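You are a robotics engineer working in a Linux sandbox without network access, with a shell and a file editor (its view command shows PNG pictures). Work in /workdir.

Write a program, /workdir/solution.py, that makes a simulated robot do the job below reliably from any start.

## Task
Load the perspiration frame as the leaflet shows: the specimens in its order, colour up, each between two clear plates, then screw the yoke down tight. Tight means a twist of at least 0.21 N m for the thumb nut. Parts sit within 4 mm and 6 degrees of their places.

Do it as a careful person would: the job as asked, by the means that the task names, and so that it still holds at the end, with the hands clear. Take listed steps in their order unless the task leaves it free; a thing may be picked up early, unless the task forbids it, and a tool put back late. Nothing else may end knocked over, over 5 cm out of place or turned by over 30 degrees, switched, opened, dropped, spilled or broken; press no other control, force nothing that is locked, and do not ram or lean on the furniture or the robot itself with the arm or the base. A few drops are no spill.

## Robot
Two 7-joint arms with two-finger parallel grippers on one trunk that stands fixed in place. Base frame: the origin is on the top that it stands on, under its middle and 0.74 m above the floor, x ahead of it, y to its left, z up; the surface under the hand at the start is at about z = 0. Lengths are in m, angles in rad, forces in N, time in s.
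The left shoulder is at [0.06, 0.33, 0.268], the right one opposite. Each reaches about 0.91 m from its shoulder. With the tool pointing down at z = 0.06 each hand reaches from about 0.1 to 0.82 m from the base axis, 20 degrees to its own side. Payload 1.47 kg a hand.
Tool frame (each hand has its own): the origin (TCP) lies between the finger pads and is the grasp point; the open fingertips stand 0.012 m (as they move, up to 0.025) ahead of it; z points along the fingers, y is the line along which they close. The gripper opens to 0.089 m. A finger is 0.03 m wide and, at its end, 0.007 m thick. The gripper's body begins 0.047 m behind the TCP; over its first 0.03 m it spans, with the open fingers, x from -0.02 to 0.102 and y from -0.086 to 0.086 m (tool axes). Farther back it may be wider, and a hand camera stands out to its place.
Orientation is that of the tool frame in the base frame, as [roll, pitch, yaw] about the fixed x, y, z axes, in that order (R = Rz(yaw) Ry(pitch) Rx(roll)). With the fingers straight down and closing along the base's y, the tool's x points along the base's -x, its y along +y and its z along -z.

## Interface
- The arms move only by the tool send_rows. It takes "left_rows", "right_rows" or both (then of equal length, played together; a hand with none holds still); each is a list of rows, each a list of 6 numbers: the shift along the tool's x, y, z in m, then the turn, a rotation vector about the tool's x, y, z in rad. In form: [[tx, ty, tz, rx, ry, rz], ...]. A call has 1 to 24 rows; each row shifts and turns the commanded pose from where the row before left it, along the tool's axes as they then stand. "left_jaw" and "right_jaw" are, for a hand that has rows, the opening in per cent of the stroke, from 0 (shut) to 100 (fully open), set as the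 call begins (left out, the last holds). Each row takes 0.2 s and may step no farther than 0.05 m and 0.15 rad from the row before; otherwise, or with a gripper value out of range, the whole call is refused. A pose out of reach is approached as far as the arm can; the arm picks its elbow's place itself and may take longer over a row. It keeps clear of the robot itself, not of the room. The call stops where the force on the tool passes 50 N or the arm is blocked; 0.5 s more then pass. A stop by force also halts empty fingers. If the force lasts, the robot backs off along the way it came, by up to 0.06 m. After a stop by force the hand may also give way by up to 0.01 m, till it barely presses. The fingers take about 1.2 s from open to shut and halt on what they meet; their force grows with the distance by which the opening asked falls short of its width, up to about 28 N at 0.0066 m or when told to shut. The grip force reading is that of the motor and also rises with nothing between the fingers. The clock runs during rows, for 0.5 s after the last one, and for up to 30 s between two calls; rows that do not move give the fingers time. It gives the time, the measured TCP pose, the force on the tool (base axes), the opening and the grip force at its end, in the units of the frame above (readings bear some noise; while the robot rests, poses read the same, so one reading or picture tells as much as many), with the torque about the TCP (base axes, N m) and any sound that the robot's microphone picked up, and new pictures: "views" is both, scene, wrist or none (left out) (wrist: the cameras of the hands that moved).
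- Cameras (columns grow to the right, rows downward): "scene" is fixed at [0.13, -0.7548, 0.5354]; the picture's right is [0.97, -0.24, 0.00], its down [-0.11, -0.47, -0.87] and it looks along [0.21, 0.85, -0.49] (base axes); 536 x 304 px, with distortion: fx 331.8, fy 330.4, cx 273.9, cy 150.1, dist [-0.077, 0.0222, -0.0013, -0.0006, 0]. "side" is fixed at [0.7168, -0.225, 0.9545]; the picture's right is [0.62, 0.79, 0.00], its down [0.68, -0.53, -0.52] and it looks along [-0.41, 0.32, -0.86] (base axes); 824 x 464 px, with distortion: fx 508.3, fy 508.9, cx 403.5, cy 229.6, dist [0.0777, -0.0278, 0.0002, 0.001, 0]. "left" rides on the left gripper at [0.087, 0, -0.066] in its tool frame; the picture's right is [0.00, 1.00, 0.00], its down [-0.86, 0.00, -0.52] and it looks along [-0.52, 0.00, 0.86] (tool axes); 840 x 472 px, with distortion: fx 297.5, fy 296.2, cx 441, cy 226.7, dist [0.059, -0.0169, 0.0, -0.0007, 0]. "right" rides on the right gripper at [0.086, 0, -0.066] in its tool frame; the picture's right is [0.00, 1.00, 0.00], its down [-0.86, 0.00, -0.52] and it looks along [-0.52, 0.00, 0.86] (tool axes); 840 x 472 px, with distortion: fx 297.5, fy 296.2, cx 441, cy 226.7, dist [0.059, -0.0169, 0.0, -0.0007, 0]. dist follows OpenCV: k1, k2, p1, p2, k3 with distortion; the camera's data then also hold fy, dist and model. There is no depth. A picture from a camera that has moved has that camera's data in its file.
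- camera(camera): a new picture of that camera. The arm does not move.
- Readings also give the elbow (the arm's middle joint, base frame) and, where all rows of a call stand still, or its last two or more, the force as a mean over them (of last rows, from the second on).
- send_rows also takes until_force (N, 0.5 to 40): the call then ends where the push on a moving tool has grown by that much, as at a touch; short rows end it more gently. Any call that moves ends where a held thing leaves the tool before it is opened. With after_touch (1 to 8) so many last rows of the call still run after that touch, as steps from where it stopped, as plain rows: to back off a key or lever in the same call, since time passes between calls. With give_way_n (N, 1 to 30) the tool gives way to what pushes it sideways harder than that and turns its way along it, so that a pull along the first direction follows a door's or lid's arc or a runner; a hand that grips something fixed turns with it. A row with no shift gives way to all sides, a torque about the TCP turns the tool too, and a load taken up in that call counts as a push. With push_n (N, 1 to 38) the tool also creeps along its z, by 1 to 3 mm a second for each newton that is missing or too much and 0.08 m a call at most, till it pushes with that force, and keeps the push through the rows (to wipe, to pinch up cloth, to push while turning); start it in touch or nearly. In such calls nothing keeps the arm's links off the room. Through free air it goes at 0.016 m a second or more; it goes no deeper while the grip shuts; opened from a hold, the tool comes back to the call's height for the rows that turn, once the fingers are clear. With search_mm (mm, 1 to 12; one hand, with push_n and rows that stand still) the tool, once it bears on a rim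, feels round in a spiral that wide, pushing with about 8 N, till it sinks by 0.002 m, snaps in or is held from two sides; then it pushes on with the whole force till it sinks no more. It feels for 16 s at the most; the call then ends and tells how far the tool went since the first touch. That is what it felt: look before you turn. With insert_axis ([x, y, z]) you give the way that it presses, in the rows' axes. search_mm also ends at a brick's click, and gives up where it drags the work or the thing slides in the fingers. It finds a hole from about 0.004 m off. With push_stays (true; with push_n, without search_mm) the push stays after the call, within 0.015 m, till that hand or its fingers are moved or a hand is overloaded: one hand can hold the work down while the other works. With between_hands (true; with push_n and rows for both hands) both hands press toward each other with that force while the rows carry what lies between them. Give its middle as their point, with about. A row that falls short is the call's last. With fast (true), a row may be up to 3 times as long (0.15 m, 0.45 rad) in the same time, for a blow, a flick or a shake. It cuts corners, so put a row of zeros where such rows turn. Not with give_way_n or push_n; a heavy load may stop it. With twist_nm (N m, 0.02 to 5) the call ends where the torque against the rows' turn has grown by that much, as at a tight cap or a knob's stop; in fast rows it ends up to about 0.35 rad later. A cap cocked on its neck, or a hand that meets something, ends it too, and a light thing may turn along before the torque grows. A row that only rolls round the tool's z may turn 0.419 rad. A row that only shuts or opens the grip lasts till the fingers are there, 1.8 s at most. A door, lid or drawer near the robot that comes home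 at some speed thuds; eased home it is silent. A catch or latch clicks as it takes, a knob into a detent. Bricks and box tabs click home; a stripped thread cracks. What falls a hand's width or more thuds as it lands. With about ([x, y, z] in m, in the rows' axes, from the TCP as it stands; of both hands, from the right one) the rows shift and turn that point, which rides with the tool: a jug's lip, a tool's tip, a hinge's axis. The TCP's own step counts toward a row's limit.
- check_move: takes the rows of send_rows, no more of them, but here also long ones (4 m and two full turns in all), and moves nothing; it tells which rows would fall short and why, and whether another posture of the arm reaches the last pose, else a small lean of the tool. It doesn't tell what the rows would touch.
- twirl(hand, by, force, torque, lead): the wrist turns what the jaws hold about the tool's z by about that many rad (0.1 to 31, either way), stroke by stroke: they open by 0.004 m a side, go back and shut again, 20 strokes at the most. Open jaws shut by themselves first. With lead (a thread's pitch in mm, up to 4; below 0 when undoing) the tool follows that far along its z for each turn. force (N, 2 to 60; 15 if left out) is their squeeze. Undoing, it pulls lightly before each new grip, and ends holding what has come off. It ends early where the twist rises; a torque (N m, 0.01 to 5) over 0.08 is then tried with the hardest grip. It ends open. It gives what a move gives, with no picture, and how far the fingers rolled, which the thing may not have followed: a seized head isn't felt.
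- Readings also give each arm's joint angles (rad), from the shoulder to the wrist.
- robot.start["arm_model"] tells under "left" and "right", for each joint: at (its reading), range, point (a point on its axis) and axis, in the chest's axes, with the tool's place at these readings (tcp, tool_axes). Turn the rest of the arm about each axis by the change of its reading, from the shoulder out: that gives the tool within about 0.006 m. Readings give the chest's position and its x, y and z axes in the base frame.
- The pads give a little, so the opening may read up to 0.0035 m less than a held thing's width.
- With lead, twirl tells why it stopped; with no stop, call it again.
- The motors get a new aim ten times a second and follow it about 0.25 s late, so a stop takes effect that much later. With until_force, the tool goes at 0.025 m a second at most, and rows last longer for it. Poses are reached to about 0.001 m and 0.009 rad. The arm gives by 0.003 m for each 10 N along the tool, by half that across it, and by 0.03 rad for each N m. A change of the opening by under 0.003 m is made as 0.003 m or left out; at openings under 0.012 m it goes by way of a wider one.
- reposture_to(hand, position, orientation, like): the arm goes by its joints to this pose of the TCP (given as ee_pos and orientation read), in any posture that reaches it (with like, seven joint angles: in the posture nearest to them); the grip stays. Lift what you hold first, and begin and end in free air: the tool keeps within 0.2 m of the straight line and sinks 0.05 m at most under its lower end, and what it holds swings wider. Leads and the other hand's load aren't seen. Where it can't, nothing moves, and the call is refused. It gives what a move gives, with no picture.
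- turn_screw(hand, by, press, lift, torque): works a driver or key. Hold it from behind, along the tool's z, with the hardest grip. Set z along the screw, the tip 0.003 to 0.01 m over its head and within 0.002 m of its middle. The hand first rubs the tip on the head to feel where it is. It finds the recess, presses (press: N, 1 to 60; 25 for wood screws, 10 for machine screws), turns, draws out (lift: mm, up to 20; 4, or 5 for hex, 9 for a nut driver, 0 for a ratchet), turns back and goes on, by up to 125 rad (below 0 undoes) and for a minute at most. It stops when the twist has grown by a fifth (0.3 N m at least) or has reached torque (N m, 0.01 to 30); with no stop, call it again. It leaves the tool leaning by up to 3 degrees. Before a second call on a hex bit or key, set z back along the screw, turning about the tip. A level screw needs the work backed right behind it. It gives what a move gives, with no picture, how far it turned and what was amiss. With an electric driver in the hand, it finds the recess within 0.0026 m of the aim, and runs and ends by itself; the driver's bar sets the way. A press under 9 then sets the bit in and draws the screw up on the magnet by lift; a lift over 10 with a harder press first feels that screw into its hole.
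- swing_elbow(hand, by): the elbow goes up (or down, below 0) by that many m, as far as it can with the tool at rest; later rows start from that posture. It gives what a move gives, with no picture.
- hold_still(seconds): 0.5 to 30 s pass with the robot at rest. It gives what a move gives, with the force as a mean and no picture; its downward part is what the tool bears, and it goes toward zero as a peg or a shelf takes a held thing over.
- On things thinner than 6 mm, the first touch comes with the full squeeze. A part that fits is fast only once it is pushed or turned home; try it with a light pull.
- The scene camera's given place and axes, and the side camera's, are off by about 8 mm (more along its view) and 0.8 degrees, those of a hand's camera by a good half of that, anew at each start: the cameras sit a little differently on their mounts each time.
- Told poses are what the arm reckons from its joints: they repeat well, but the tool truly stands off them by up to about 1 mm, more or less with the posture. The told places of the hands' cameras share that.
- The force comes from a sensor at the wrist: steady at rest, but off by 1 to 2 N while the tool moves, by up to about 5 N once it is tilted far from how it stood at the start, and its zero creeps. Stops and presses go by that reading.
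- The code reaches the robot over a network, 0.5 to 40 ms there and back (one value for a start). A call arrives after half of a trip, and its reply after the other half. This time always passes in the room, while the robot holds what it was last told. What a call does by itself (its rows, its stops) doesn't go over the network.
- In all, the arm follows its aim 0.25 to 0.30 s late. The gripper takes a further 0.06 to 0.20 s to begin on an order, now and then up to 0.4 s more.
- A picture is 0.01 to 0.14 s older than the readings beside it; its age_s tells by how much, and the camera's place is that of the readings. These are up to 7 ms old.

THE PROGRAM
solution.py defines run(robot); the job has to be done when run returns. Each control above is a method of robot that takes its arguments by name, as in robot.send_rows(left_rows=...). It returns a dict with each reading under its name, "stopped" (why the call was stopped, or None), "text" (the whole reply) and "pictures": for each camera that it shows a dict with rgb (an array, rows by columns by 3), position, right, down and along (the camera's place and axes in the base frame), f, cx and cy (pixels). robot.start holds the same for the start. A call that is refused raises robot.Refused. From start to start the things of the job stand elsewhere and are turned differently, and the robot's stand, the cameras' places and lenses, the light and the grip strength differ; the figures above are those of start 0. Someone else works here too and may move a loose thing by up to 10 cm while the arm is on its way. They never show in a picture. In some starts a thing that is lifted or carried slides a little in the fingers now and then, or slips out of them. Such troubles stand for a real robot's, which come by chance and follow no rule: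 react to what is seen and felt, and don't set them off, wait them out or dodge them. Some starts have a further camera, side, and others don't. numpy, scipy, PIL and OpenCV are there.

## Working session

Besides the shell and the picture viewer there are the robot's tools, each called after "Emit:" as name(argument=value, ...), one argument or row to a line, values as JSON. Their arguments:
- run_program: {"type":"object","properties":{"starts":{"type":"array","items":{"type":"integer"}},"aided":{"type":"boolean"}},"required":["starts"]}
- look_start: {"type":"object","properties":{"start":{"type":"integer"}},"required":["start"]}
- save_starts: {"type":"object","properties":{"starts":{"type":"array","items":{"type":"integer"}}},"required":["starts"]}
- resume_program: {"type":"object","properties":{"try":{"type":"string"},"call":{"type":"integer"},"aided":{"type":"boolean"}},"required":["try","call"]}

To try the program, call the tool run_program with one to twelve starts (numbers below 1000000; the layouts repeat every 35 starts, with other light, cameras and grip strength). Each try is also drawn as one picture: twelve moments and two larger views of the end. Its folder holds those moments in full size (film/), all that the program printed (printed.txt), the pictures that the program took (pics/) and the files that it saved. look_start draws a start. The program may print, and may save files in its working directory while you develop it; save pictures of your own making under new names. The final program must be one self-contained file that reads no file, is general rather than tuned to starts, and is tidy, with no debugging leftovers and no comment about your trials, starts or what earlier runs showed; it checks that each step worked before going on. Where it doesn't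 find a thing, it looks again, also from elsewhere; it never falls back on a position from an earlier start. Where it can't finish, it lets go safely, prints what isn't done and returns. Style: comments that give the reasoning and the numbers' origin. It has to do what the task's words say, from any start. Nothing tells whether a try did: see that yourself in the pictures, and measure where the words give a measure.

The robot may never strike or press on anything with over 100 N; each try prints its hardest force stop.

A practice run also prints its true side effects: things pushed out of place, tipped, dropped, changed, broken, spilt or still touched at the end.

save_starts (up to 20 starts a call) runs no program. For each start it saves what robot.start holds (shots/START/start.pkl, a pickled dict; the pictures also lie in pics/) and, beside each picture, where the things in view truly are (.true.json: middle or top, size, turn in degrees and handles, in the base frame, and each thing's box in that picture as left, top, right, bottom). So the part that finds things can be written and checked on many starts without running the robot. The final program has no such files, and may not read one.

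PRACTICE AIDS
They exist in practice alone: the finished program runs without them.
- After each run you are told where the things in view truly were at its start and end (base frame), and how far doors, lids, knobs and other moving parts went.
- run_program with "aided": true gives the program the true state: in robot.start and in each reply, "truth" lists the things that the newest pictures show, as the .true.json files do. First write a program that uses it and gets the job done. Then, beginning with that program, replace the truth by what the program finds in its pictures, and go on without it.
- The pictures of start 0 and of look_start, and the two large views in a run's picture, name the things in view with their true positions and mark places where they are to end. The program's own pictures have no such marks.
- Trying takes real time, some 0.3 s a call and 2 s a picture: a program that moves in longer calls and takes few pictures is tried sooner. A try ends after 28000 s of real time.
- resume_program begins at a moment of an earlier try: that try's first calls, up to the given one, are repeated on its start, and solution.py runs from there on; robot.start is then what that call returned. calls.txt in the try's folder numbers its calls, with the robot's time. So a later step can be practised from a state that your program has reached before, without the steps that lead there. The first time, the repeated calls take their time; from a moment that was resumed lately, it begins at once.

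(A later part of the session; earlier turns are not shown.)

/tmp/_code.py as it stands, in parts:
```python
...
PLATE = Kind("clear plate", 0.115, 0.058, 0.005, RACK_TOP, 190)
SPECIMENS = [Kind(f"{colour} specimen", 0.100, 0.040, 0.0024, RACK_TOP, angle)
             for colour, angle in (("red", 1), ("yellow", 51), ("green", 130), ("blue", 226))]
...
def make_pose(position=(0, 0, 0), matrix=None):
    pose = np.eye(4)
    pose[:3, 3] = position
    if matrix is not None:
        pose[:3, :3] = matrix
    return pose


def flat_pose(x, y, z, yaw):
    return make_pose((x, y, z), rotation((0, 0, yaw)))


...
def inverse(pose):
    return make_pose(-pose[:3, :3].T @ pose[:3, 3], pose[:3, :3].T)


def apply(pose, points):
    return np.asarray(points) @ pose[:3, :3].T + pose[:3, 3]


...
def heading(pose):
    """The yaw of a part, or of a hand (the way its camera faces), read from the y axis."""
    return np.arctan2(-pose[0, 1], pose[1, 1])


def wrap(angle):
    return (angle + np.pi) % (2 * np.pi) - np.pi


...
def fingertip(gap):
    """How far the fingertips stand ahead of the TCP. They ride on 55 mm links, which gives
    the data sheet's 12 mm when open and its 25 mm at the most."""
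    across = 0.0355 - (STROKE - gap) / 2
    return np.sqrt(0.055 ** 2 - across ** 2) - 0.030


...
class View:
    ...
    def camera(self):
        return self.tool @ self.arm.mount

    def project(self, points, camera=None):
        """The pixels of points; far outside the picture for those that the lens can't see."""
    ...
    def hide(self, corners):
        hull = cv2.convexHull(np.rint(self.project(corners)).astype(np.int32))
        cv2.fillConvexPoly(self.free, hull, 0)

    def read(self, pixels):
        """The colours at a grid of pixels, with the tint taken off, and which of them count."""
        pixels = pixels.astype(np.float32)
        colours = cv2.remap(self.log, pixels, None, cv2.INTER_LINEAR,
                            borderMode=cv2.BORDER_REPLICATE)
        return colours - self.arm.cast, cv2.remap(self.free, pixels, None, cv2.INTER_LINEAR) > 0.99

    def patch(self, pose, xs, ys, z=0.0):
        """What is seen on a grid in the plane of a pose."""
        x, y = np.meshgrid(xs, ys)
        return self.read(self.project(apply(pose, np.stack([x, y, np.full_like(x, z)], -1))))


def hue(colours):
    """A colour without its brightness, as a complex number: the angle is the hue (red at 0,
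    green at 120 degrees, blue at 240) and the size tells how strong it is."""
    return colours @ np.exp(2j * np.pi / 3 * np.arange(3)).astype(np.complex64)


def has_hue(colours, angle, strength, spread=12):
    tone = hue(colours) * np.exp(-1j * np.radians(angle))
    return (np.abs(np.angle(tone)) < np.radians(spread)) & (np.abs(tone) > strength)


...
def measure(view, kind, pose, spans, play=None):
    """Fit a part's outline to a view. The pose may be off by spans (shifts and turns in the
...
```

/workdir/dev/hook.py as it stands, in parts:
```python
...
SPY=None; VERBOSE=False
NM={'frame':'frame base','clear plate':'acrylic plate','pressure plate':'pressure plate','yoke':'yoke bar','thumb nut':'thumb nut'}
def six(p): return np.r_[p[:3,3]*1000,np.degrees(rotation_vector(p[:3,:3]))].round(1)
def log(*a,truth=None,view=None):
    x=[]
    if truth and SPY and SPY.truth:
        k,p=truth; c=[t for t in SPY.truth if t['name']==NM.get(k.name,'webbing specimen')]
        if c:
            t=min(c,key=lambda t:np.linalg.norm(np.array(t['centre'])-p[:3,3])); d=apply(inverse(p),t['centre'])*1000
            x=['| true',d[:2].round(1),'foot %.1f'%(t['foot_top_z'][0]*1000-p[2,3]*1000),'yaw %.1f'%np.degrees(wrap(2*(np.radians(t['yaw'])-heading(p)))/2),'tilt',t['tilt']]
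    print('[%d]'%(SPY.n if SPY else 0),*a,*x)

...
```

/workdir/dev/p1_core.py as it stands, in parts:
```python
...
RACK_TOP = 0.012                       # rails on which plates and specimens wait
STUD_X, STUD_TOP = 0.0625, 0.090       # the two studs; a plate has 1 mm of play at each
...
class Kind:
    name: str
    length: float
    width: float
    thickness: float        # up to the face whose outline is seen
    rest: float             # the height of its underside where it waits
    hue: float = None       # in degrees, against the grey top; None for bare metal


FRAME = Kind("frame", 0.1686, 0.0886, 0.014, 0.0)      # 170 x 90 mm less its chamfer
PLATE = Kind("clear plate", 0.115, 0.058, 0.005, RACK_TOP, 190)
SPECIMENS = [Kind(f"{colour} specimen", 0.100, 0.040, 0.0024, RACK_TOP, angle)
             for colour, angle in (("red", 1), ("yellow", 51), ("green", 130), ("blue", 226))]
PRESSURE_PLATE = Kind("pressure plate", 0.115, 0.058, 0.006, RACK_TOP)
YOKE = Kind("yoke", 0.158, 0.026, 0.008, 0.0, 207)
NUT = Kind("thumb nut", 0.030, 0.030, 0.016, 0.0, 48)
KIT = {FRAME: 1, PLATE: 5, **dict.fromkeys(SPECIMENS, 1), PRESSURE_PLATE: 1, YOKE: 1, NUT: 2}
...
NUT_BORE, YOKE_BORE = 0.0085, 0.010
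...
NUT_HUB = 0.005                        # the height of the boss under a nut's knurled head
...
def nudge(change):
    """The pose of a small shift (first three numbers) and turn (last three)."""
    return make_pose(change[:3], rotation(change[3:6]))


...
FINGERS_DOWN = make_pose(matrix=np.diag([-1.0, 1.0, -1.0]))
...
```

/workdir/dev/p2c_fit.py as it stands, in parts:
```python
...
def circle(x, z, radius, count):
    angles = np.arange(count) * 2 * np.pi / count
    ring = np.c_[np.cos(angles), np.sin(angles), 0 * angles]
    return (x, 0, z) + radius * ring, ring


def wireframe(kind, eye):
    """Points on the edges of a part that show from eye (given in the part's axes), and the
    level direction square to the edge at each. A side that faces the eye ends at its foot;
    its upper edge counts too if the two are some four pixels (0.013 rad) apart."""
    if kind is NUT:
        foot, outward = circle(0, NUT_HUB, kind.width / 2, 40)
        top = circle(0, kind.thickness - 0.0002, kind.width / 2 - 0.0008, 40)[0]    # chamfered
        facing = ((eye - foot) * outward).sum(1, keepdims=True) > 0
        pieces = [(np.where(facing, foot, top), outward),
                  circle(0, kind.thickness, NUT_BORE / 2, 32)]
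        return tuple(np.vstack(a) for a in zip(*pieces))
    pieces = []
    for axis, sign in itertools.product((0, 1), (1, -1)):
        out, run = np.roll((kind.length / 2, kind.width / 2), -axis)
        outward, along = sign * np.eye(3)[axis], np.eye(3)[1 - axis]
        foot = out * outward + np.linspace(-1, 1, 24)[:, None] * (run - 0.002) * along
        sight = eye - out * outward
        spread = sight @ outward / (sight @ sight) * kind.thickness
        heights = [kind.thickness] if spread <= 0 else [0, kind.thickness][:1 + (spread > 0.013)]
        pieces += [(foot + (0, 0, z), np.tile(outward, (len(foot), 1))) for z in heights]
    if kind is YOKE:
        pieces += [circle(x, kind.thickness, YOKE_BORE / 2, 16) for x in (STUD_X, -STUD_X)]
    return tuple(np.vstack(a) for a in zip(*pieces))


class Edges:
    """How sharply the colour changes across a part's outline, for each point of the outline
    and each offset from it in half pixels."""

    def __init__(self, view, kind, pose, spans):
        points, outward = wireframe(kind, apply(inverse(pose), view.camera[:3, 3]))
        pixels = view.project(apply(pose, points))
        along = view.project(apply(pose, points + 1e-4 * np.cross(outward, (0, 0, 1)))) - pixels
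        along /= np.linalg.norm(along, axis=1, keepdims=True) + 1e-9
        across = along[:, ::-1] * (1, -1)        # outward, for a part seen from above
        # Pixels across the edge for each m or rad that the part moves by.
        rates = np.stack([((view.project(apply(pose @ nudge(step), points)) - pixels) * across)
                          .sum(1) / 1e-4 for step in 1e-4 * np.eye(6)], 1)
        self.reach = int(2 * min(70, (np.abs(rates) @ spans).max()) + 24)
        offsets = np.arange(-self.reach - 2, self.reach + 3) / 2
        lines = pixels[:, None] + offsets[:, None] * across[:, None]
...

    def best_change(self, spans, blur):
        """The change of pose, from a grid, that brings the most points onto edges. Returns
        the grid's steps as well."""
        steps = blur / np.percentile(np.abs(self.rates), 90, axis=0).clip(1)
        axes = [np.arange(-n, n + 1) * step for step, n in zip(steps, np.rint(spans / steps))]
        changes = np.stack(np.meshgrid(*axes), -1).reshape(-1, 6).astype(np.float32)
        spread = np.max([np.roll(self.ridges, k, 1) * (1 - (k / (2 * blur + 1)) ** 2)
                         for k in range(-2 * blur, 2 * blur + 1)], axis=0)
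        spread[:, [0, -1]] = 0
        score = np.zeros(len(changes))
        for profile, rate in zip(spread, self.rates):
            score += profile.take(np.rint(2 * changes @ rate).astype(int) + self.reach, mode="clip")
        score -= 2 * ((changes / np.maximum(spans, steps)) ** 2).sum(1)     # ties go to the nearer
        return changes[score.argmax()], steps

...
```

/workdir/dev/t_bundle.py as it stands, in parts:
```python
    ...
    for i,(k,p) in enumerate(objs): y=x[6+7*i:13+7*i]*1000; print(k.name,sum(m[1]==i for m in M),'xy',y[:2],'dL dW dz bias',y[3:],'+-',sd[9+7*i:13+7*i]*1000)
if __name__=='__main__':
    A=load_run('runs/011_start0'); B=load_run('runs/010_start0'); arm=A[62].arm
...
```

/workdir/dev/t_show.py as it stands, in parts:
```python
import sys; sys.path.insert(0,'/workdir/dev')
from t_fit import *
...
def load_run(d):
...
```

```bash
cd /workdir; cat > dev/t_prof.py <<'E'
import sys; sys.path.insert(0,'/workdir/dev')
from t_show import *
def tpose(v,name,near):
    t=min([t for t in v.meta['truth'] if t['name']==name],key=lambda t:np.linalg.norm(np.array(t['centre'])-near))
    return t
def plot(curves,w=420,h=220,title='',xr=(-4,4),marks=()):
    im=np.full((h,w,3),255,np.uint8)
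    X=lambda x:int((x-xr[0])/(xr[1]-xr[0])*(w-1))
    for x in range(int(xr[0]),int(xr[1])+1): cv2.line(im,(X(x),0),(X(x),h),(200,200,200) if x else (0,0,0),1)
    for x in marks: cv2.line(im,(X(x),0),(X(x),h),(0,0,255),1)
    cols=[(200,0,0),(0,150,0),(0,0,200),(150,0,150),(0,150,150),(100,100,0),(0,0,0),(120,120,255)]
    for i,(xs,ys) in enumerate(curves):
        pts=np.c_[[X(x) for x in xs],h/2-ys*h/1.2].astype(np.int32); cv2.polylines(im,[pts],False,cols[i%8],1,cv2.LINE_AA)
    cv2.putText(im,title,(3,12),0,0.4,(0,0,0)); return im
def profiles(v,kind,pose):
    o=np.arange(-5,5.01,0.05)/1000; out=[]
    for axis,sign in((0,1),(0,-1),(1,1),(1,-1)):
        if axis==0: c,f=v.patch(pose,sign*(kind.length/2+o),np.r_[np.linspace(-.4,-.2,10),np.linspace(.2,.4,10)]*kind.width,kind.thickness); c=c.mean(-1); p=c.mean(0)
        else: c,f=v.patch(pose,np.linspace(.18,.45,20)*kind.length,sign*(kind.width/2+o),kind.thickness); c=c.mean(-1); p=c.mean(1)
        out.append((o*1000,p-p[20:60].mean()))
    return out
if __name__=='__main__':
    C={}
    for s,ns in((1,[43,45,52]),(3,[102,104,111]),(5,[41,43,50]),(6,[43,45,52]),(7,[42,44,51]),(7,[88,90,97])):
        V=load_run(f'runs/021_start{s}')
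        for j,n in enumerate(ns):
            v=V[n]; t=tpose(v,'acrylic plate',v.tool[:3,3])
            yaw=np.radians(t['yaw']); yaw+=np.pi*np.rint(wrap(heading(v.tool)-yaw)/np.pi)
            z=.012 if j<2 else v.tool[2,3]-fingertip(.058)+.0005
            p=flat_pose(*t['centre'][:2],z,yaw if j<2 else heading(v.tool))
            # centre it sideways / lengthwise by a fit with z fixed
            p2,sup=measure(v,PLATE,p,(.001,.002,0,0,0,.02),(0,0,0,0,0,0))
            d=inverse(p)@p2; p=p@make_pose((0,d[1,3],0),d[:3,:3])
            print(s,n,six(d),sup,apply(inverse(p),v.camera[:3,3])*1000)
            for k,c in enumerate(profiles(v,PLATE,p)): C.setdefault((j,k),[]).append(c)
    names=['+x end','-x end','+y side','-y side']
    cv2.imwrite('view/prof.png',np.vstack([np.hstack([plot(C[j,k],title=['high','low','held'][j]+' '+names[k],xr=(-5,5),w=400) for k in range(4)]) for j in range(3)]))
E
python3 dev/t_prof.py
```

```text
1 43 [ 1.33  0.39  0.    0.    0.   -0.23] 0.5 [-88.21  -2.02 200.16]
1 45 [ 2.22  0.3   0.    0.    0.   -0.18] 0.4375 [-86.27  -2.17 122.85]
1 52 [ 1.27  0.28  0.    0.    0.   -0.19] 0.631578947368421 [-85.93  -1.86  92.56]
3 102 [ 0.29  0.34  0.    0.    0.   -0.18] 0.5 [-91.97  10.57 191.66]
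3 104 [1.18 0.1  0.   0.   0.   0.  ] 0.5 [-82.     4.76 115.15]
3 111 [-0.01  1.07  0.    0.    0.   -1.01] 0.5454545454545454 [-82.02   3.8   84.44]
5 41 [1.02 0.07 0.   0.   0.   0.45] 0.5 [-77.44   5.77 192.71]
5 43 [2.04 0.73 0.   0.   0.   0.6 ] 0.4583333333333333 [-82.43  -2.08 116.41]
5 50 [0.97 1.63 0.   0.   0.   0.03] 0.55 [-80.48  -4.09  86.22]
6 43 [-0.71  0.71  0.    0.    0.    0.23] 0.4791666666666667 [-96.46  16.5  194.64]
6 45 [-0.12  0.67  0.    0.    0.   -0.31] 0.5 [-87.87   6.75 116.59]
6 52 [ 0.34  0.54  0.    0.    0.   -0.29] 0.5571428571428572 [-86.08   7.38  86.79]
7 42 [ 0.36 -0.12  0.    0.    0.    0.12] 0.5 [-95.31  -2.69 198.58]
7 44 [ 0.63 -0.13  0.    0.    0.    0.18] 0.5 [-90.8   -2.9  122.46]
7 51 [-0.53  0.33  0.    0.    0.    0.4 ] 0.5789473684210527 [-91.11  -2.2   91.79]
7 88 [0.91 0.02 0.   0.   0.   0.12] 0.6666666666666666 [-95.66   5.25 200.89]
7 90 [ 1.64 -0.35  0.    0.    0.    0.21] 0.5 [-89.58  -2.02 121.86]
7 97 [-0.39  0.48  0.    0.    0.   -0.19] 0.55 [-89.33  -3.26  92.34]
```

View /workdir/view/prof.png

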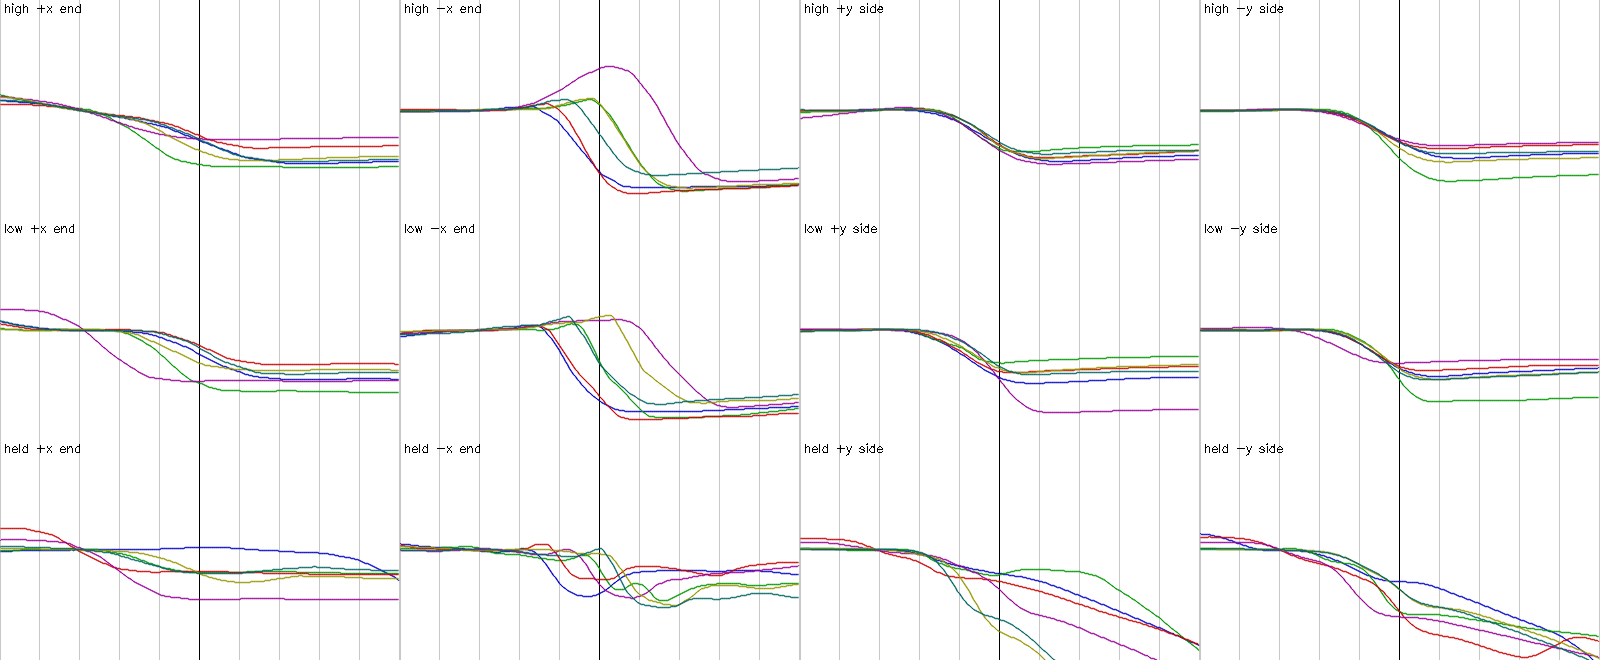

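```bash
cd /workdir; cat > dev/t_prof2.py <<'E'
import sys; sys.path.insert(0,'/workdir/dev')
from t_prof import *
def profiles(v,kind,pose):
    o=np.arange(-5,5.01,0.05)/1000; out=[]
    for axis,sign in((0,1),(0,-1),(1,1),(1,-1)):
        if axis==0: c,f=v.patch(pose,sign*(kind.length/2+o),np.r_[np.linspace(-.4,-.2,10),np.linspace(.2,.4,10)]*kind.width,kind.thickness); c=np.exp(c).mean(0)
        else: c,f=v.patch(pose,-np.linspace(.25,.45,20)*kind.length,sign*(kind.width/2+o),kind.thickness); c=np.exp(c).mean(1)
        out.append([(o*1000,(c[:,k]-128)/230) for k in (2,1,0)])
    return out
rows=[];crops=[]
for s,ns in((3,[80,87]),(6,[83,90]),(7,[74,120,185])):
    V=load_run(f'runs/021_start{s}')
    for j,n in enumerate(ns):
        v=V[n]; t=tpose(v,'webbing specimen',v.tool[:3,3]); held=v.meta['tag']=='aim'
        kind=SPECIMENS[{120:3,185:1}.get(n,0)]
        yaw=np.radians(t['yaw']); yaw+=np.pi*np.rint(wrap(heading(v.tool)-yaw)/np.pi)
        z=.012 if not held else v.tool[2,3]-fingertip(.04)+.001
        p=flat_pose(*t['centre'][:2],z,yaw if not held else heading(v.tool))
        p2,sup=measure(v,kind,p,(.001,.002,0,0,0,.02),(0,0,0,0,0,0))
        d=inverse(p)@p2; p=p@make_pose((0,d[1,3],0),d[:3,:3])
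        print(s,n,six(d),sup,t['foot_top_z'],round(z,4))
        names=['far end','near end','+y side','-y side']
        rows.append(np.hstack([plot(c,title=f'{s} {n} held={held} '+names[k],xr=(-5,5),w=380,h=140) for k,c in enumerate(profiles(v,kind,p))]))
cv2.imwrite('view/prof.png',np.vstack(rows))
E
python3 dev/t_prof2.py
```

```text
3 80 [ 0.82 -0.18  0.    0.    0.   -0.8 ] 0.7083333333333334 [0.012, 0.015] 0.012
3 87 [ 0.94  0.73  0.    0.    0.   -0.22] 0.5581395348837209 [0.103, 0.106] 0.1025
6 83 [ 1.67  1.19  0.    0.    0.   -0.05] 0.9583333333333334 [0.012, 0.015] 0.012
6 90 [1.29 1.11 0.   0.   0.   0.05] 1.0 [0.102, 0.105] 0.1026
7 74 [ 0.69  0.54  0.    0.    0.   -0.02] 1.0 [0.102, 0.105] 0.1017
7 120 [ 0.03 -0.39  0.    0.    0.   -0.07] 1.0 [0.102, 0.105] 0.1025
7 185 [ 0.45 -0.84  0.    0.    0.    0.08] 1.0 [0.103, 0.106] 0.1029
```

View /workdir/view/prof.png

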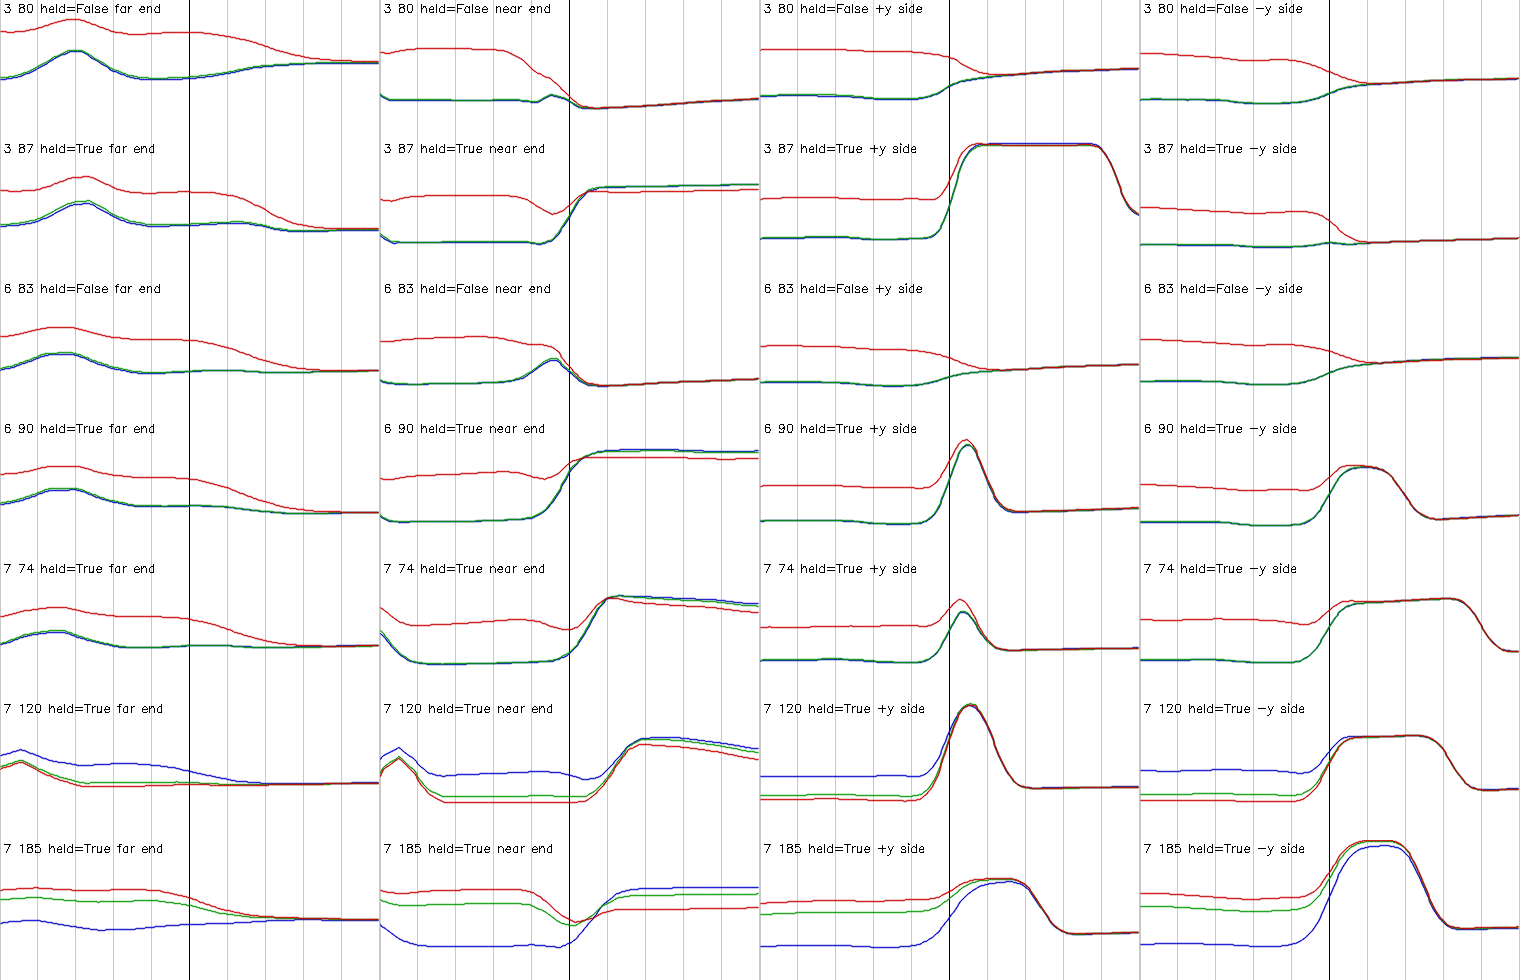

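```bash
cd /workdir; grep -hE "size (pressure|yoke)|aim|laid" runs/013_start0/printed.txt runs/014_start0/printed.txt | cut -c1-150 | tail -24; grep -h "LAY" runs/01[2-4]_start0/printed.txt
```

```text
[16]   aim 0.85 [ 1.   0.2 -1.1 -0.1  0.9  0.5] frame 0.97 [-0.1  0.1  0. ] | true [-0.5 -0.2] foot 1.0 yaw -0.6 tilt 1
[27]   laid | true [-0.8 -0.1] foot -0.5 yaw -0.5 tilt 0
[49]   aim 0.92 [-1.3 -0.  -0.6  0.1 -0.4 -0.1] frame 1.0 [ 0.2 -0.   0.1] | true [-0.3 -0.1] foot 0.6 yaw 0.5 tilt 0
[60]   laid | true [-1.  -0.1] foot -1.0 yaw 0.5 tilt 0
[63]   size pressure plate 0.88 [11.2  3.1 -1.7 -0.   0.6  1.8] | true [-1.7 -0.1] foot 1.7 yaw -0.0 tilt 0
[65]   size pressure plate 0.77 [ 0.6  0.4 -1.2  0.1  0.3  0.1] | true [-2.2 -0.5] foot 1.2 yaw -0.1 tilt 0
[72]   aim 0.81 [-1.4 -0.  -0.7  0.1 -0.8 -0.1] frame 1.0 [-0.1 -0.1  0. ] | true [-1.  -0.4] foot 0.9 yaw -0.1 tilt 0
[83]   laid | true [-0.3 -0.8] foot -1.0 yaw 0.5 tilt 0
[89]   size yoke 0.97 [ 4.4 -7.4 -1.2  0.  -0.5  1.4] | true [-0.5  0.8] foot 1.2 yaw 0.3 tilt 0
[91]   size yoke 0.93 [-0.7 -0.3  0.3 -0.1 -0.6 -0.1] | true [0.2 1. ] foot -0.3 yaw 0.4 tilt 0
[98]   aim 0.96 [-0.1 -0.   0.5 -0.  -0.5 -0.2] frame 0.98 [ 0.2  0.3 -0.1] | true [-0.3  0.2] foot -1.1 yaw 0.5 tilt 1
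[107]   laid | true [ 0.3 -0.5] foot -1.0 yaw 0.6 tilt 0
[24] LAY clear plate
[59] LAY red specimen
[82] LAY clear plate
[105] LAY blue specimen
[128] LAY clear plate
[166] LAY yellow specimen
[204] LAY clear plate
[2] LAY green specimen
[27] LAY clear plate
[60] LAY pressure plate
[83] LAY yoke
```

```bash
cd /workdir; python3 - <<'E'
import re
p='dev/p1_core.py'; s=open(p).read()
s=s.replace('''    hue: float = None       # in degrees, against the grey top; None for bare metal


FRAME = Kind("frame", 0.1686, 0.0886, 0.014, 0.0)      # 170 x 90 mm less its chamfer
PLATE = Kind("clear plate", 0.115, 0.058, 0.005, RACK_TOP, 190)
SPECIMENS = [Kind(f"{colour} specimen", 0.100, 0.040, 0.0024, RACK_TOP, angle)
''','''    hue: float = None       # in degrees, against the grey top; None for bare metal
    chamfer: float = 0.0007


FRAME = Kind("frame", 0.170, 0.090, 0.014, 0.0)
PLATE = Kind("clear plate", 0.115, 0.058, 0.005, RACK_TOP, 190)
SPECIMENS = [Kind(f"{colour} specimen", 0.100, 0.040, 0.0024, RACK_TOP, angle, 0.0)
''')
s=s.replace('YOKE = Kind("yoke", 0.158, 0.026, 0.008, 0.0, 207)','YOKE = Kind("yoke", 0.158, 0.026, 0.008, 0.0, 207, 0.0004)')
open(p,'w').write(s)
p='dev/p2c_fit.py'; s=open(p).read()
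a=s.index('def wireframe'); b=s.index('    def best_change')
s=s[:a]+'''def wireframe(kind, eye):
    """Points on the edges of a part that show from eye (given in the part's axes), and the
    level direction square to the edge at each. The chamfer shows as part of a side. A side
    that faces the eye ends at its foot, which the eye can't make out on a clear plate."""
    if kind is NUT:
        foot, outward = circle(0, NUT_HUB, kind.width / 2, 40)
        top = circle(0, kind.thickness - 0.0002, kind.width / 2 - kind.chamfer, 40)[0]
        facing = ((eye - foot) * outward).sum(1, keepdims=True) > 0
        pieces = [(np.where(facing, foot, top), outward),
                  circle(0, kind.thickness, NUT_BORE / 2, 32)]
        return tuple(np.vstack(a) for a in zip(*pieces))
    pieces = []
    for axis, sign in itertools.product((0, 1), (1, -1)):
        out, run = np.roll((kind.length / 2, kind.width / 2), -axis)
        outward, along = sign * np.eye(3)[axis], np.eye(3)[1 - axis]
        line = out * outward + np.linspace(-1, 1, 24)[:, None] * (run - 0.002) * along
        top = line + (0, 0, kind.thickness) - kind.chamfer * outward
        foot = line + (0, 0, kind.chamfer)
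        sight = eye - out * outward
        spread = sight @ outward / (sight @ sight) * kind.thickness    # the side's width in rad
        if spread <= 0 or kind is PLATE:
            edges = [top]
        else:       # under four pixels apart, the two edges blur into one
            edges = [top, foot] if spread > 0.013 else [(top + foot) / 2]
        pieces += [(edge, np.tile(outward, (len(edge), 1))) for edge in edges]
    if kind is YOKE:
        pieces += [circle(x, kind.thickness, YOKE_BORE / 2, 16) for x in (STUD_X, -STUD_X)]
    return tuple(np.vstack(a) for a in zip(*pieces))


class Edges:
    """How sharply the colour changes across a part's outline, for each point of the outline
    and each offset from it in half pixels."""

    def __init__(self, view, kind, pose, spans):
        eye = apply(inverse(pose), view.camera[:3, 3])
        points, outward = wireframe(kind, eye)
        pixels = view.project(apply(pose, points))
        along = view.project(apply(pose, points + 1e-4 * np.cross(outward, (0, 0, 1)))) - pixels
        along /= np.linalg.norm(along, axis=1, keepdims=True) + 1e-9
        across = along[:, ::-1] * (1, -1)        # outward, for a part seen from above
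        # Pixels across the edge for each m or rad that the part moves by.
        rates = np.stack([((view.project(apply(pose @ nudge(step), points)) - pixels) * across)
                          .sum(1) / 1e-4 for step in 1e-4 * np.eye(6)], 1)
        self.reach = int(2 * min(70, (np.abs(rates) @ spans).max()) + 24)
        offsets = np.arange(-self.reach - 2, self.reach + 3) / 2
        lines = pixels[:, None] + offsets[:, None] * across[:, None]
        reads = [view.read(lines + k * along[:, None]) for k in (-1.5, 0, 1.5)]
        colours = np.mean([np.exp(c) for c, _ in reads], axis=0)
        free = reads[1][1][:, 4:] & reads[1][1][:, :-4]
        fall = colours[:, :-4] - colours[:, 4:]
        self.slope = np.linalg.norm(fall, axis=-1) * free
        if kind in SPECIMENS:       # only where its colour ends: steel may glint right beside it
            self.slope = (hue(fall) * np.exp(-1j * np.radians(kind.hue))).real.clip(0) * free
        elif kind is PLATE:         # a side that shows is darker than the face
            self.slope *= (fall.sum(-1) > 0) | (((eye - points) * outward).sum(1) < 0)[:, None]
        # Grain makes steps of up to 4 % of the brightness; a plate's edge makes 10 to 30 %.
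        step = np.maximum(self.slope / np.linalg.norm(colours[:, 2:-2], axis=-1) - 0.04, 0)
        ridge = self.slope >= cv2.dilate(self.slope, np.ones((1, 5)))
        self.ridges = (ridge * step / (step + 0.06)).astype(np.float32)
        if kind in SPECIMENS:       # its stitches make edges too, but with webbing beyond them
            webbing = has_hue(np.log(colours[:, 2:-2]), kind.hue, 0.2, 20).astype(np.float32)
            self.ridges *= np.roll(cv2.blur(webbing, (13, 1)), -12, 1) < 0.4
        self.shown = free[:, self.reach]
        self.points, self.outward, self.pixels = points, outward, pixels
        self.across, self.rates = across, rates

'''+s[b:]
open(p,'w').write(s)
E
cat > dev/t_eval.py <<'E'
import sys; sys.path.insert(0,'/workdir/dev')
from t_show import *
import ast
K={k.name:k for k in KIT}; NM={'frame':'frame base','clear plate':'acrylic plate','pressure plate':'pressure plate','yoke':'yoke bar','thumb nut':'thumb nut'}
def tpose(v,kind,near):
    t=min([t for t in v.meta['truth'] if t['name']==NM.get(kind.name,'webbing specimen')],key=lambda t:np.linalg.norm(np.array(t['centre'])-near))
    yaw=np.radians(t['yaw']); yaw+=np.pi*np.rint(wrap(heading(v.tool)-yaw)/np.pi)
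    return flat_pose(*t['centre'][:2],t['foot_top_z'][0],yaw),t
def corners(length, width, low, high):
    return np.array(list(itertools.product((length / 2, -length / 2), (width / 2, -width / 2),(low, high))))
def items(d):
    kind=None
    for l in open(d+'/printed.txt'):
        m=re.match(r'\[(\d+)\] LAY (.*)',l)
        if m: kind=K[m[2]]; first=True
        m=re.match(r'\[(\d+)\]\s+(size|aim) ',l)
        if m:
            yield int(m[1]),m[2],kind,first
            if m[2]=='aim': first=False
if __name__=='__main__':
  rng=np.random.default_rng(0)
  for s in(1,3,5,6,7):
    d=f'runs/021_start{s}'; V=load_run(d)
    for n,what,kind,first in items(d):
        v=V[n]; p,t=tpose(v,kind,v.tool[:3,3])
        if what=='size':
            if v.tool[2,3]>.1: continue
            q,sup=measure(v,kind,p@nudge((*rng.uniform(-.002,.002,2),0,0,0,0)),(.005,.005,.0035,0,0,.05),(0,0,0,.02,.02,0))
            q2,sup2=measure(v,kind,flat_pose(*q[:2,3],.012,heading(q)),(.002,.002,0,0,0,0),(0,0,.0003,0,0,.02))
            print(s,n,'size',kind.name[:6],six(inverse(p)@q),round(sup,2),six(inverse(p)@q2)[:3],round(sup2,2))
        else:
            g0=make_pose((0,0,fingertip(kind.width)-(.0005 if kind is PLATE else .001)),FINGERS_DOWN[:3,:3]); p0=v.tool@g0
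            q,sup=measure(v,kind,p0,(.012,0,.004,0,.2,0),(0,.002,0,.01,.02,.02))
            q2,sup2=measure(v,kind,p0,(.004,0,0,0,0,0),(0,.001,.0005,.005,.005,.01))
            v.hide(apply(q,corners(kind.length+.004,kind.width+.004,0,kind.thickness+.002)))
            f,_=tpose(v,FRAME,v.tool[:3,3]); v.hide(apply(f,corners(.117,.06,.03,.03))); fq,fs=measure(v,FRAME,f,(.006,.006,0,0,0,.04))
            e=six(inverse(f)@fq)[:2]
            print(s,n,'aim ',kind.name[:6],'1st' if first else 're ','tilt',t['tilt'],'loose',six(inverse(p0)@q)[[0,1,2,4]],round(sup,2),'tight',six(inverse(p0)@q2)[[0,1,2,4]],round(sup2,2),'true',six(inverse(p0)@p)[:3],'relerr',six(inverse(p)@q)[:2]-e,six(inverse(p)@q2)[:2]-e,round(fs,2))
E
python3 dev/t_eval.py
```

```text
1 45 size clear  [-0.15  0.25  1.02  0.3   0.4  -0.27] 0.88 [0.17 0.29 0.33] 0.83
1 52 aim  clear  1st tilt 1 loose [-1.58 -0.32  2.19 -1.23] 0.67 tight [-1.59 -0.21  0.54  0.15] 0.52 true [-1.76 -0.65 -0.89] relerr [-0.83  0.35] [-0.85  0.47] 1.0
1 60 aim  clear  re  tilt 0 loose [-1.63 -0.36  1.83 -0.81] 0.8 tight [-1.58 -0.22  0.5   0.16] 0.6 true [-1.48  0.22 -0.08] relerr [-1.17 -0.34] [-1.11 -0.2 ] 1.0
1 68 aim  clear  re  tilt 0 loose [-1.54 -0.36  2.38 -1.48] 0.7 tight [-1.57 -0.19  0.43  0.18] 0.56 true [-1.46 -0.93 -0.49] relerr [-0.85  0.74] [-0.88  0.91] 1.0
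1 79 aim  clear  re  tilt 1 loose [-1.53 -0.3   2.42 -1.03] 0.67 tight [-1.24  0.09  0.24  0.08] 0.4 true [-2.03 -0.42 -0.49] relerr [-0.29  0.43] [-0.01  0.81] 1.0
1 89 aim  clear  re  tilt 3 loose [-1.39 -0.33  3.15  0.35] 0.65 tight [-0.2   0.64  0.22  0.02] 0.4 true [-1.22 -0.69 -2.49] relerr [-0.78  0.64] [0.41 1.6 ] 1.0
3 42 size clear  [-1.06 -0.12  2.93  0.09  0.42 -0.19] 0.94 [-0.25  0.52  0.11] 0.5
3 50 aim  clear  1st tilt 0 loose [-1.71 -0.05  0.96 -0.86] 0.94 tight [1.68 0.18 0.04 0.18] 0.51 true [-2.03 -1.17  2.22] relerr [ 0.8  -0.21] [4.2  0.01] 1.0
3 64 aim  clear  re  tilt 2 loose [-1.72 -0.01  1.02  0.1 ] 0.98 tight [-1.57  0.04  0.73 -0.06] 0.9 true [-1.95 -1.1  -0.43] relerr [0.79 0.22] [0.94 0.26] 1.0
3 80 size red sp [ 1.06 -0.18  0.37 -0.1  -0.19 -0.9 ] 1.0 [ 1.07 -0.18  0.35] 1.0
3 87 aim  red sp 1st tilt 0 loose [ 0.1  -0.8   0.68 -0.51] 0.81 tight [ 0.14 -0.74  0.67 -0.37] 0.85 true [-0.38 -1.44  0.48] relerr [ 1.32 -0.16] [ 1.36 -0.1 ] 0.93
3 104 size clear  [-0.98  0.03  1.08  0.02  0.45 -0.24] 0.92 [-0.69 -0.04  0.41] 0.88
3 111 aim  clear  1st tilt 0 loose [-2.19 -0.57  0.42  0.23] 0.91 tight [-2.13 -0.52  0.3   0.14] 0.89 true [-1.18 -1.58 -1.09] relerr [-0.48 -0.06] [-0.42 -0.01] 1.0
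3 158 size blue s [ 0.89 -1.74  0.91 -0.23 -0.12 -0.96] 1.0 [ 1.05 -1.73  0.5 ] 1.0
5 43 size clear  [-0.2   0.73  1.1  -0.3   0.42  0.46] 0.88 [0.12 0.75 0.37] 0.79
5 50 aim  clear  1st tilt 1 loose [-1.57  0.28 -1.98 -0.43] 0.9 tight [-3.64  0.85 -0.18  0.15] 0.58 true [-2.44 -0.08 -1.7 ] relerr [ 0.97 -0.26] [-1.08  0.31] 1.0
5 61 aim  clear  re  tilt 4 loose [-1.65  0.32 -1.45  2.52] 0.9 tight [-1.08  0.27  0.13 -0.02] 0.5 true [-2.31 -0.33 -5.33] relerr [ 0.59 -0.05] [ 1.19 -0.11] 1.0
5 82 size red sp [ 1.28  0.44 -0.27 -0.14  0.07  0.4 ] 1.0 [ 1.26  0.44 -0.21] 1.0
5 89 aim  red sp 1st tilt 0 loose [-0.07  0.96 -0.58 -0.17] 1.0 tight [-0.21  0.89 -0.36 -0.03] 1.0 true [-1.44  0.59 -0.83] relerr [ 1.18 -0.25] [ 1.04 -0.31] 1.0
5 105 size clear  [-0.02  0.94  1.01 -0.22  0.34  0.47] 0.9 [0.24 0.98 0.4 ] 0.9
5 112 aim  clear  1st tilt 1 loose [-1.51  0.25 -0.72 -0.93] 0.86 tight [-2.25  0.8   0.59  0.04] 0.95 true [-2.54  0.64 -0.79] relerr [ 1.   -1.14] [ 0.25 -0.59] 1.0
5 121 aim  clear  re  tilt 1 loose [-1.54  0.26 -0.63 -0.6 ] 0.86 tight [-1.89  0.44 -0.01 -0.13] 0.62 true [-2.55 -0.51 -1.24] relerr [ 0.9  -0.15] [0.56 0.03] 1.0
5 129 aim  clear  re  tilt 3 loose [-1.68  0.27 -0.34  0.72] 0.95 tight [-2.89  0.29 -0.16  0.13] 0.79 true [-1.91  0.1  -2.53] relerr [ 0.32 -0.52] [-0.88 -0.5 ] 1.0
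5 137 aim  clear  re  tilt 1 loose [-1.61  0.28 -0.34  0.97] 0.9 tight [-2.88  0.27 -0.22  0.27] 0.77 true [-1.71 -0.26 -0.78] relerr [0.21 0.01] [-1.06 -0.01] 1.0
5 146 aim  clear  re  tilt 2 loose [-1.64  0.23 -0.26  1.61] 0.9 tight [-1.17  0.17  0.33  0.02] 0.47 true [-2.51  0.22 -1.67] relerr [ 0.88 -0.64] [ 1.36 -0.7 ] 1.0
6 45 size clear  [-2.42  1.09  0.84 -0.    0.31 -0.02] 0.9 [-2.16  1.06  0.28] 0.93
6 52 aim  clear  1st tilt 0 loose [-2.08  0.64  0.14  0.47] 0.93 tight [-1.99  0.62  0.04  0.32] 0.93 true [-1.3  -0.58 -0.89] relerr [-1.42  0.02] [-1.33  0.  ] 1.0
6 83 size red sp [ 1.2   1.19  0.07  0.03 -0.07 -0.03] 1.0 [1.19 1.19 0.08] 1.0
6 90 aim  red sp 1st tilt 0 loose [ 1.07  0.78  0.07 -0.11] 1.0 tight [ 1.04  0.75  0.1  -0.07] 1.0 true [ 0.19 -0.32 -0.62] relerr [-0.04 -0.4 ] [-0.07 -0.42] 0.9
6 101 aim  red sp re  tilt 2 loose [1.05 0.67 0.15 0.07] 1.0 tight [1.09 0.69 0.09 0.03] 1.0 true [ 0.21 -1.07 -1.95] relerr [-0.19  0.06] [-0.15  0.08] 0.9
6 113 aim  red sp re  tilt 2 loose [1.13 0.65 0.07 0.06] 1.0 tight [1.17 0.66 0.02 0.02] 1.0 true [-0.05 -0.52 -1.24] relerr [ 0.   -0.46] [ 0.04 -0.45] 0.9
6 131 size clear  [-1.53  1.11  0.91 -0.21  0.3  -0.01] 0.85 [-1.28  1.06  0.38] 0.85
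6 138 aim  clear  1st tilt 0 loose [-2.89  0.64  0.14  0.21] 0.91 tight [-2.86  0.63  0.08  0.15] 0.91 true [-2.05 -0.87 -0.99] relerr [-1.5   0.64] [-1.46  0.64] 1.0
6 147 aim  clear  re  tilt 1 loose [-2.93  0.64  0.37  1.45] 0.96 tight [-3.9   0.5   0.02  0.43] 0.65 true [-2.05 -0.47 -2.09] relerr [-1.21  0.08] [-2.18 -0.05] 1.0
6 157 aim  clear  re  tilt 2 loose [-2.99  0.64  0.65  3.01] 0.95 tight [-1.53 -0.02  0.45  0.06] 0.46 true [-2.5  -0.58 -2.25] relerr [-1.22  0.16] [ 0.24 -0.51] 1.0
6 174 size blue s [-0.23 -0.02 -0.75 -0.08  0.17 -0.41] 1.0 [-0.37 -0.03 -0.39] 1.0
7 44 size clear  [-1.97 -0.22  1.67  0.07  0.2   0.15] 0.88 [-1.59 -0.18  0.81] 0.88
7 51 aim  clear  1st tilt 0 loose [-2.31 -0.31  1.27  0.14] 0.92 tight [-2.11 -0.3   0.96 -0.03] 0.92 true [-0.49 -0.37  0.02] relerr [-1.76  0.84] [-1.56  0.86] 1.0
7 67 size red sp [-0.66 -0.57  0.06 -0.26 -0.1  -0.15] 1.0 [-0.7  -0.57  0.1 ] 1.0
7 74 aim  red sp 1st tilt 0 loose [ 0.05 -0.3   0.11 -0.17] 1.0 tight [ 0.01 -0.16  0.17 -0.13] 1.0 true [-0.37 -0.54  0.28] relerr [0.59 0.91] [0.54 1.05] 0.93
7 90 size clear  [-0.91 -0.36  1.5   0.02  0.16  0.27] 0.85 [-0.56 -0.35  0.74] 0.85
7 97 aim  clear  1st tilt 0 loose [-3.17 -0.3   0.68 -0.06] 0.9 tight [-3.13 -0.29  0.56 -0.08] 0.9 true [-1.69 -0.27 -0.59] relerr [-0.92  0.52] [-0.88  0.53] 1.0
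7 113 size blue s [ 0.57 -0.5  -0.38 -0.18 -0.08 -0.15] 1.0 [ 0.45 -0.51 -0.16] 1.0
7 120 aim  blue s 1st tilt 0 loose [ 1.27 -0.22 -0.19 -0.35] 1.0 tight [ 1.09 -0.16  0.07 -0.16] 1.0 true [ 1.28  0.26 -0.52] relerr [0.4  0.34] [0.21 0.4 ] 0.93
7 140 size clear  [-0.77  0.39  1.58  0.19  0.02 -0.07] 0.94 [-0.48  0.38  0.71] 0.83
7 147 aim  clear  1st tilt 0 loose [-2.4  -0.29  0.77 -0.09] 0.9 tight [-2.34 -0.27  0.64 -0.11] 0.9 true [-1.13 -0.18 -0.38] relerr [-1.51  0.14] [-1.45  0.15] 1.0
7 178 size yellow [ 0.56 -0.44  0.11  0.15 -0.01  0.72] 1.0 [ 0.58 -0.44  0.07] 1.0
7 185 aim  yellow 1st tilt 0 loose [ 0.46 -0.52 -0.17 -0.36] 1.0 tight [ 0.29 -0.58  0.06 -0.18] 1.0 true [-0.07  0.13  0.08] relerr [-0.12 -0.94] [-0.29 -1.  ] 0.95
7 197 aim  yellow re  tilt 2 loose [ 0.49 -0.43 -0.18 -0.33] 1.0 tight [ 0.32 -0.54  0.05 -0.16] 1.0 true [-0.22 -0.12 -1.33] relerr [-0.16 -0.79] [-0.33 -0.9 ] 0.93
7 208 aim  yellow re  tilt 4 loose [ 0.48 -0.41 -0.17 -0.3 ] 1.0 tight [ 0.33 -0.54  0.04 -0.15] 1.0 true [-0.11 -0.22 -3.17] relerr [-0.21 -0.44] [-0.37 -0.57] 0.93
7 219 aim  yellow re  tilt 4 loose [ 0.53 -0.46 -0.18 -0.19] 1.0 tight [ 0.43 -0.53 -0.03 -0.07] 1.0 true [-0.38  0.52 -2.96] relerr [ 0.08 -1.22] [-0.04 -1.3 ] 0.97
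7 230 aim  yellow re  tilt 4 loose [ 0.52 -0.48 -0.17 -0.17] 1.0 tight [ 0.43 -0.54 -0.04 -0.07] 1.0 true [-0.16 -0.36 -3.19] relerr [-0.48 -0.56] [-0.58 -0.62] 0.86
```

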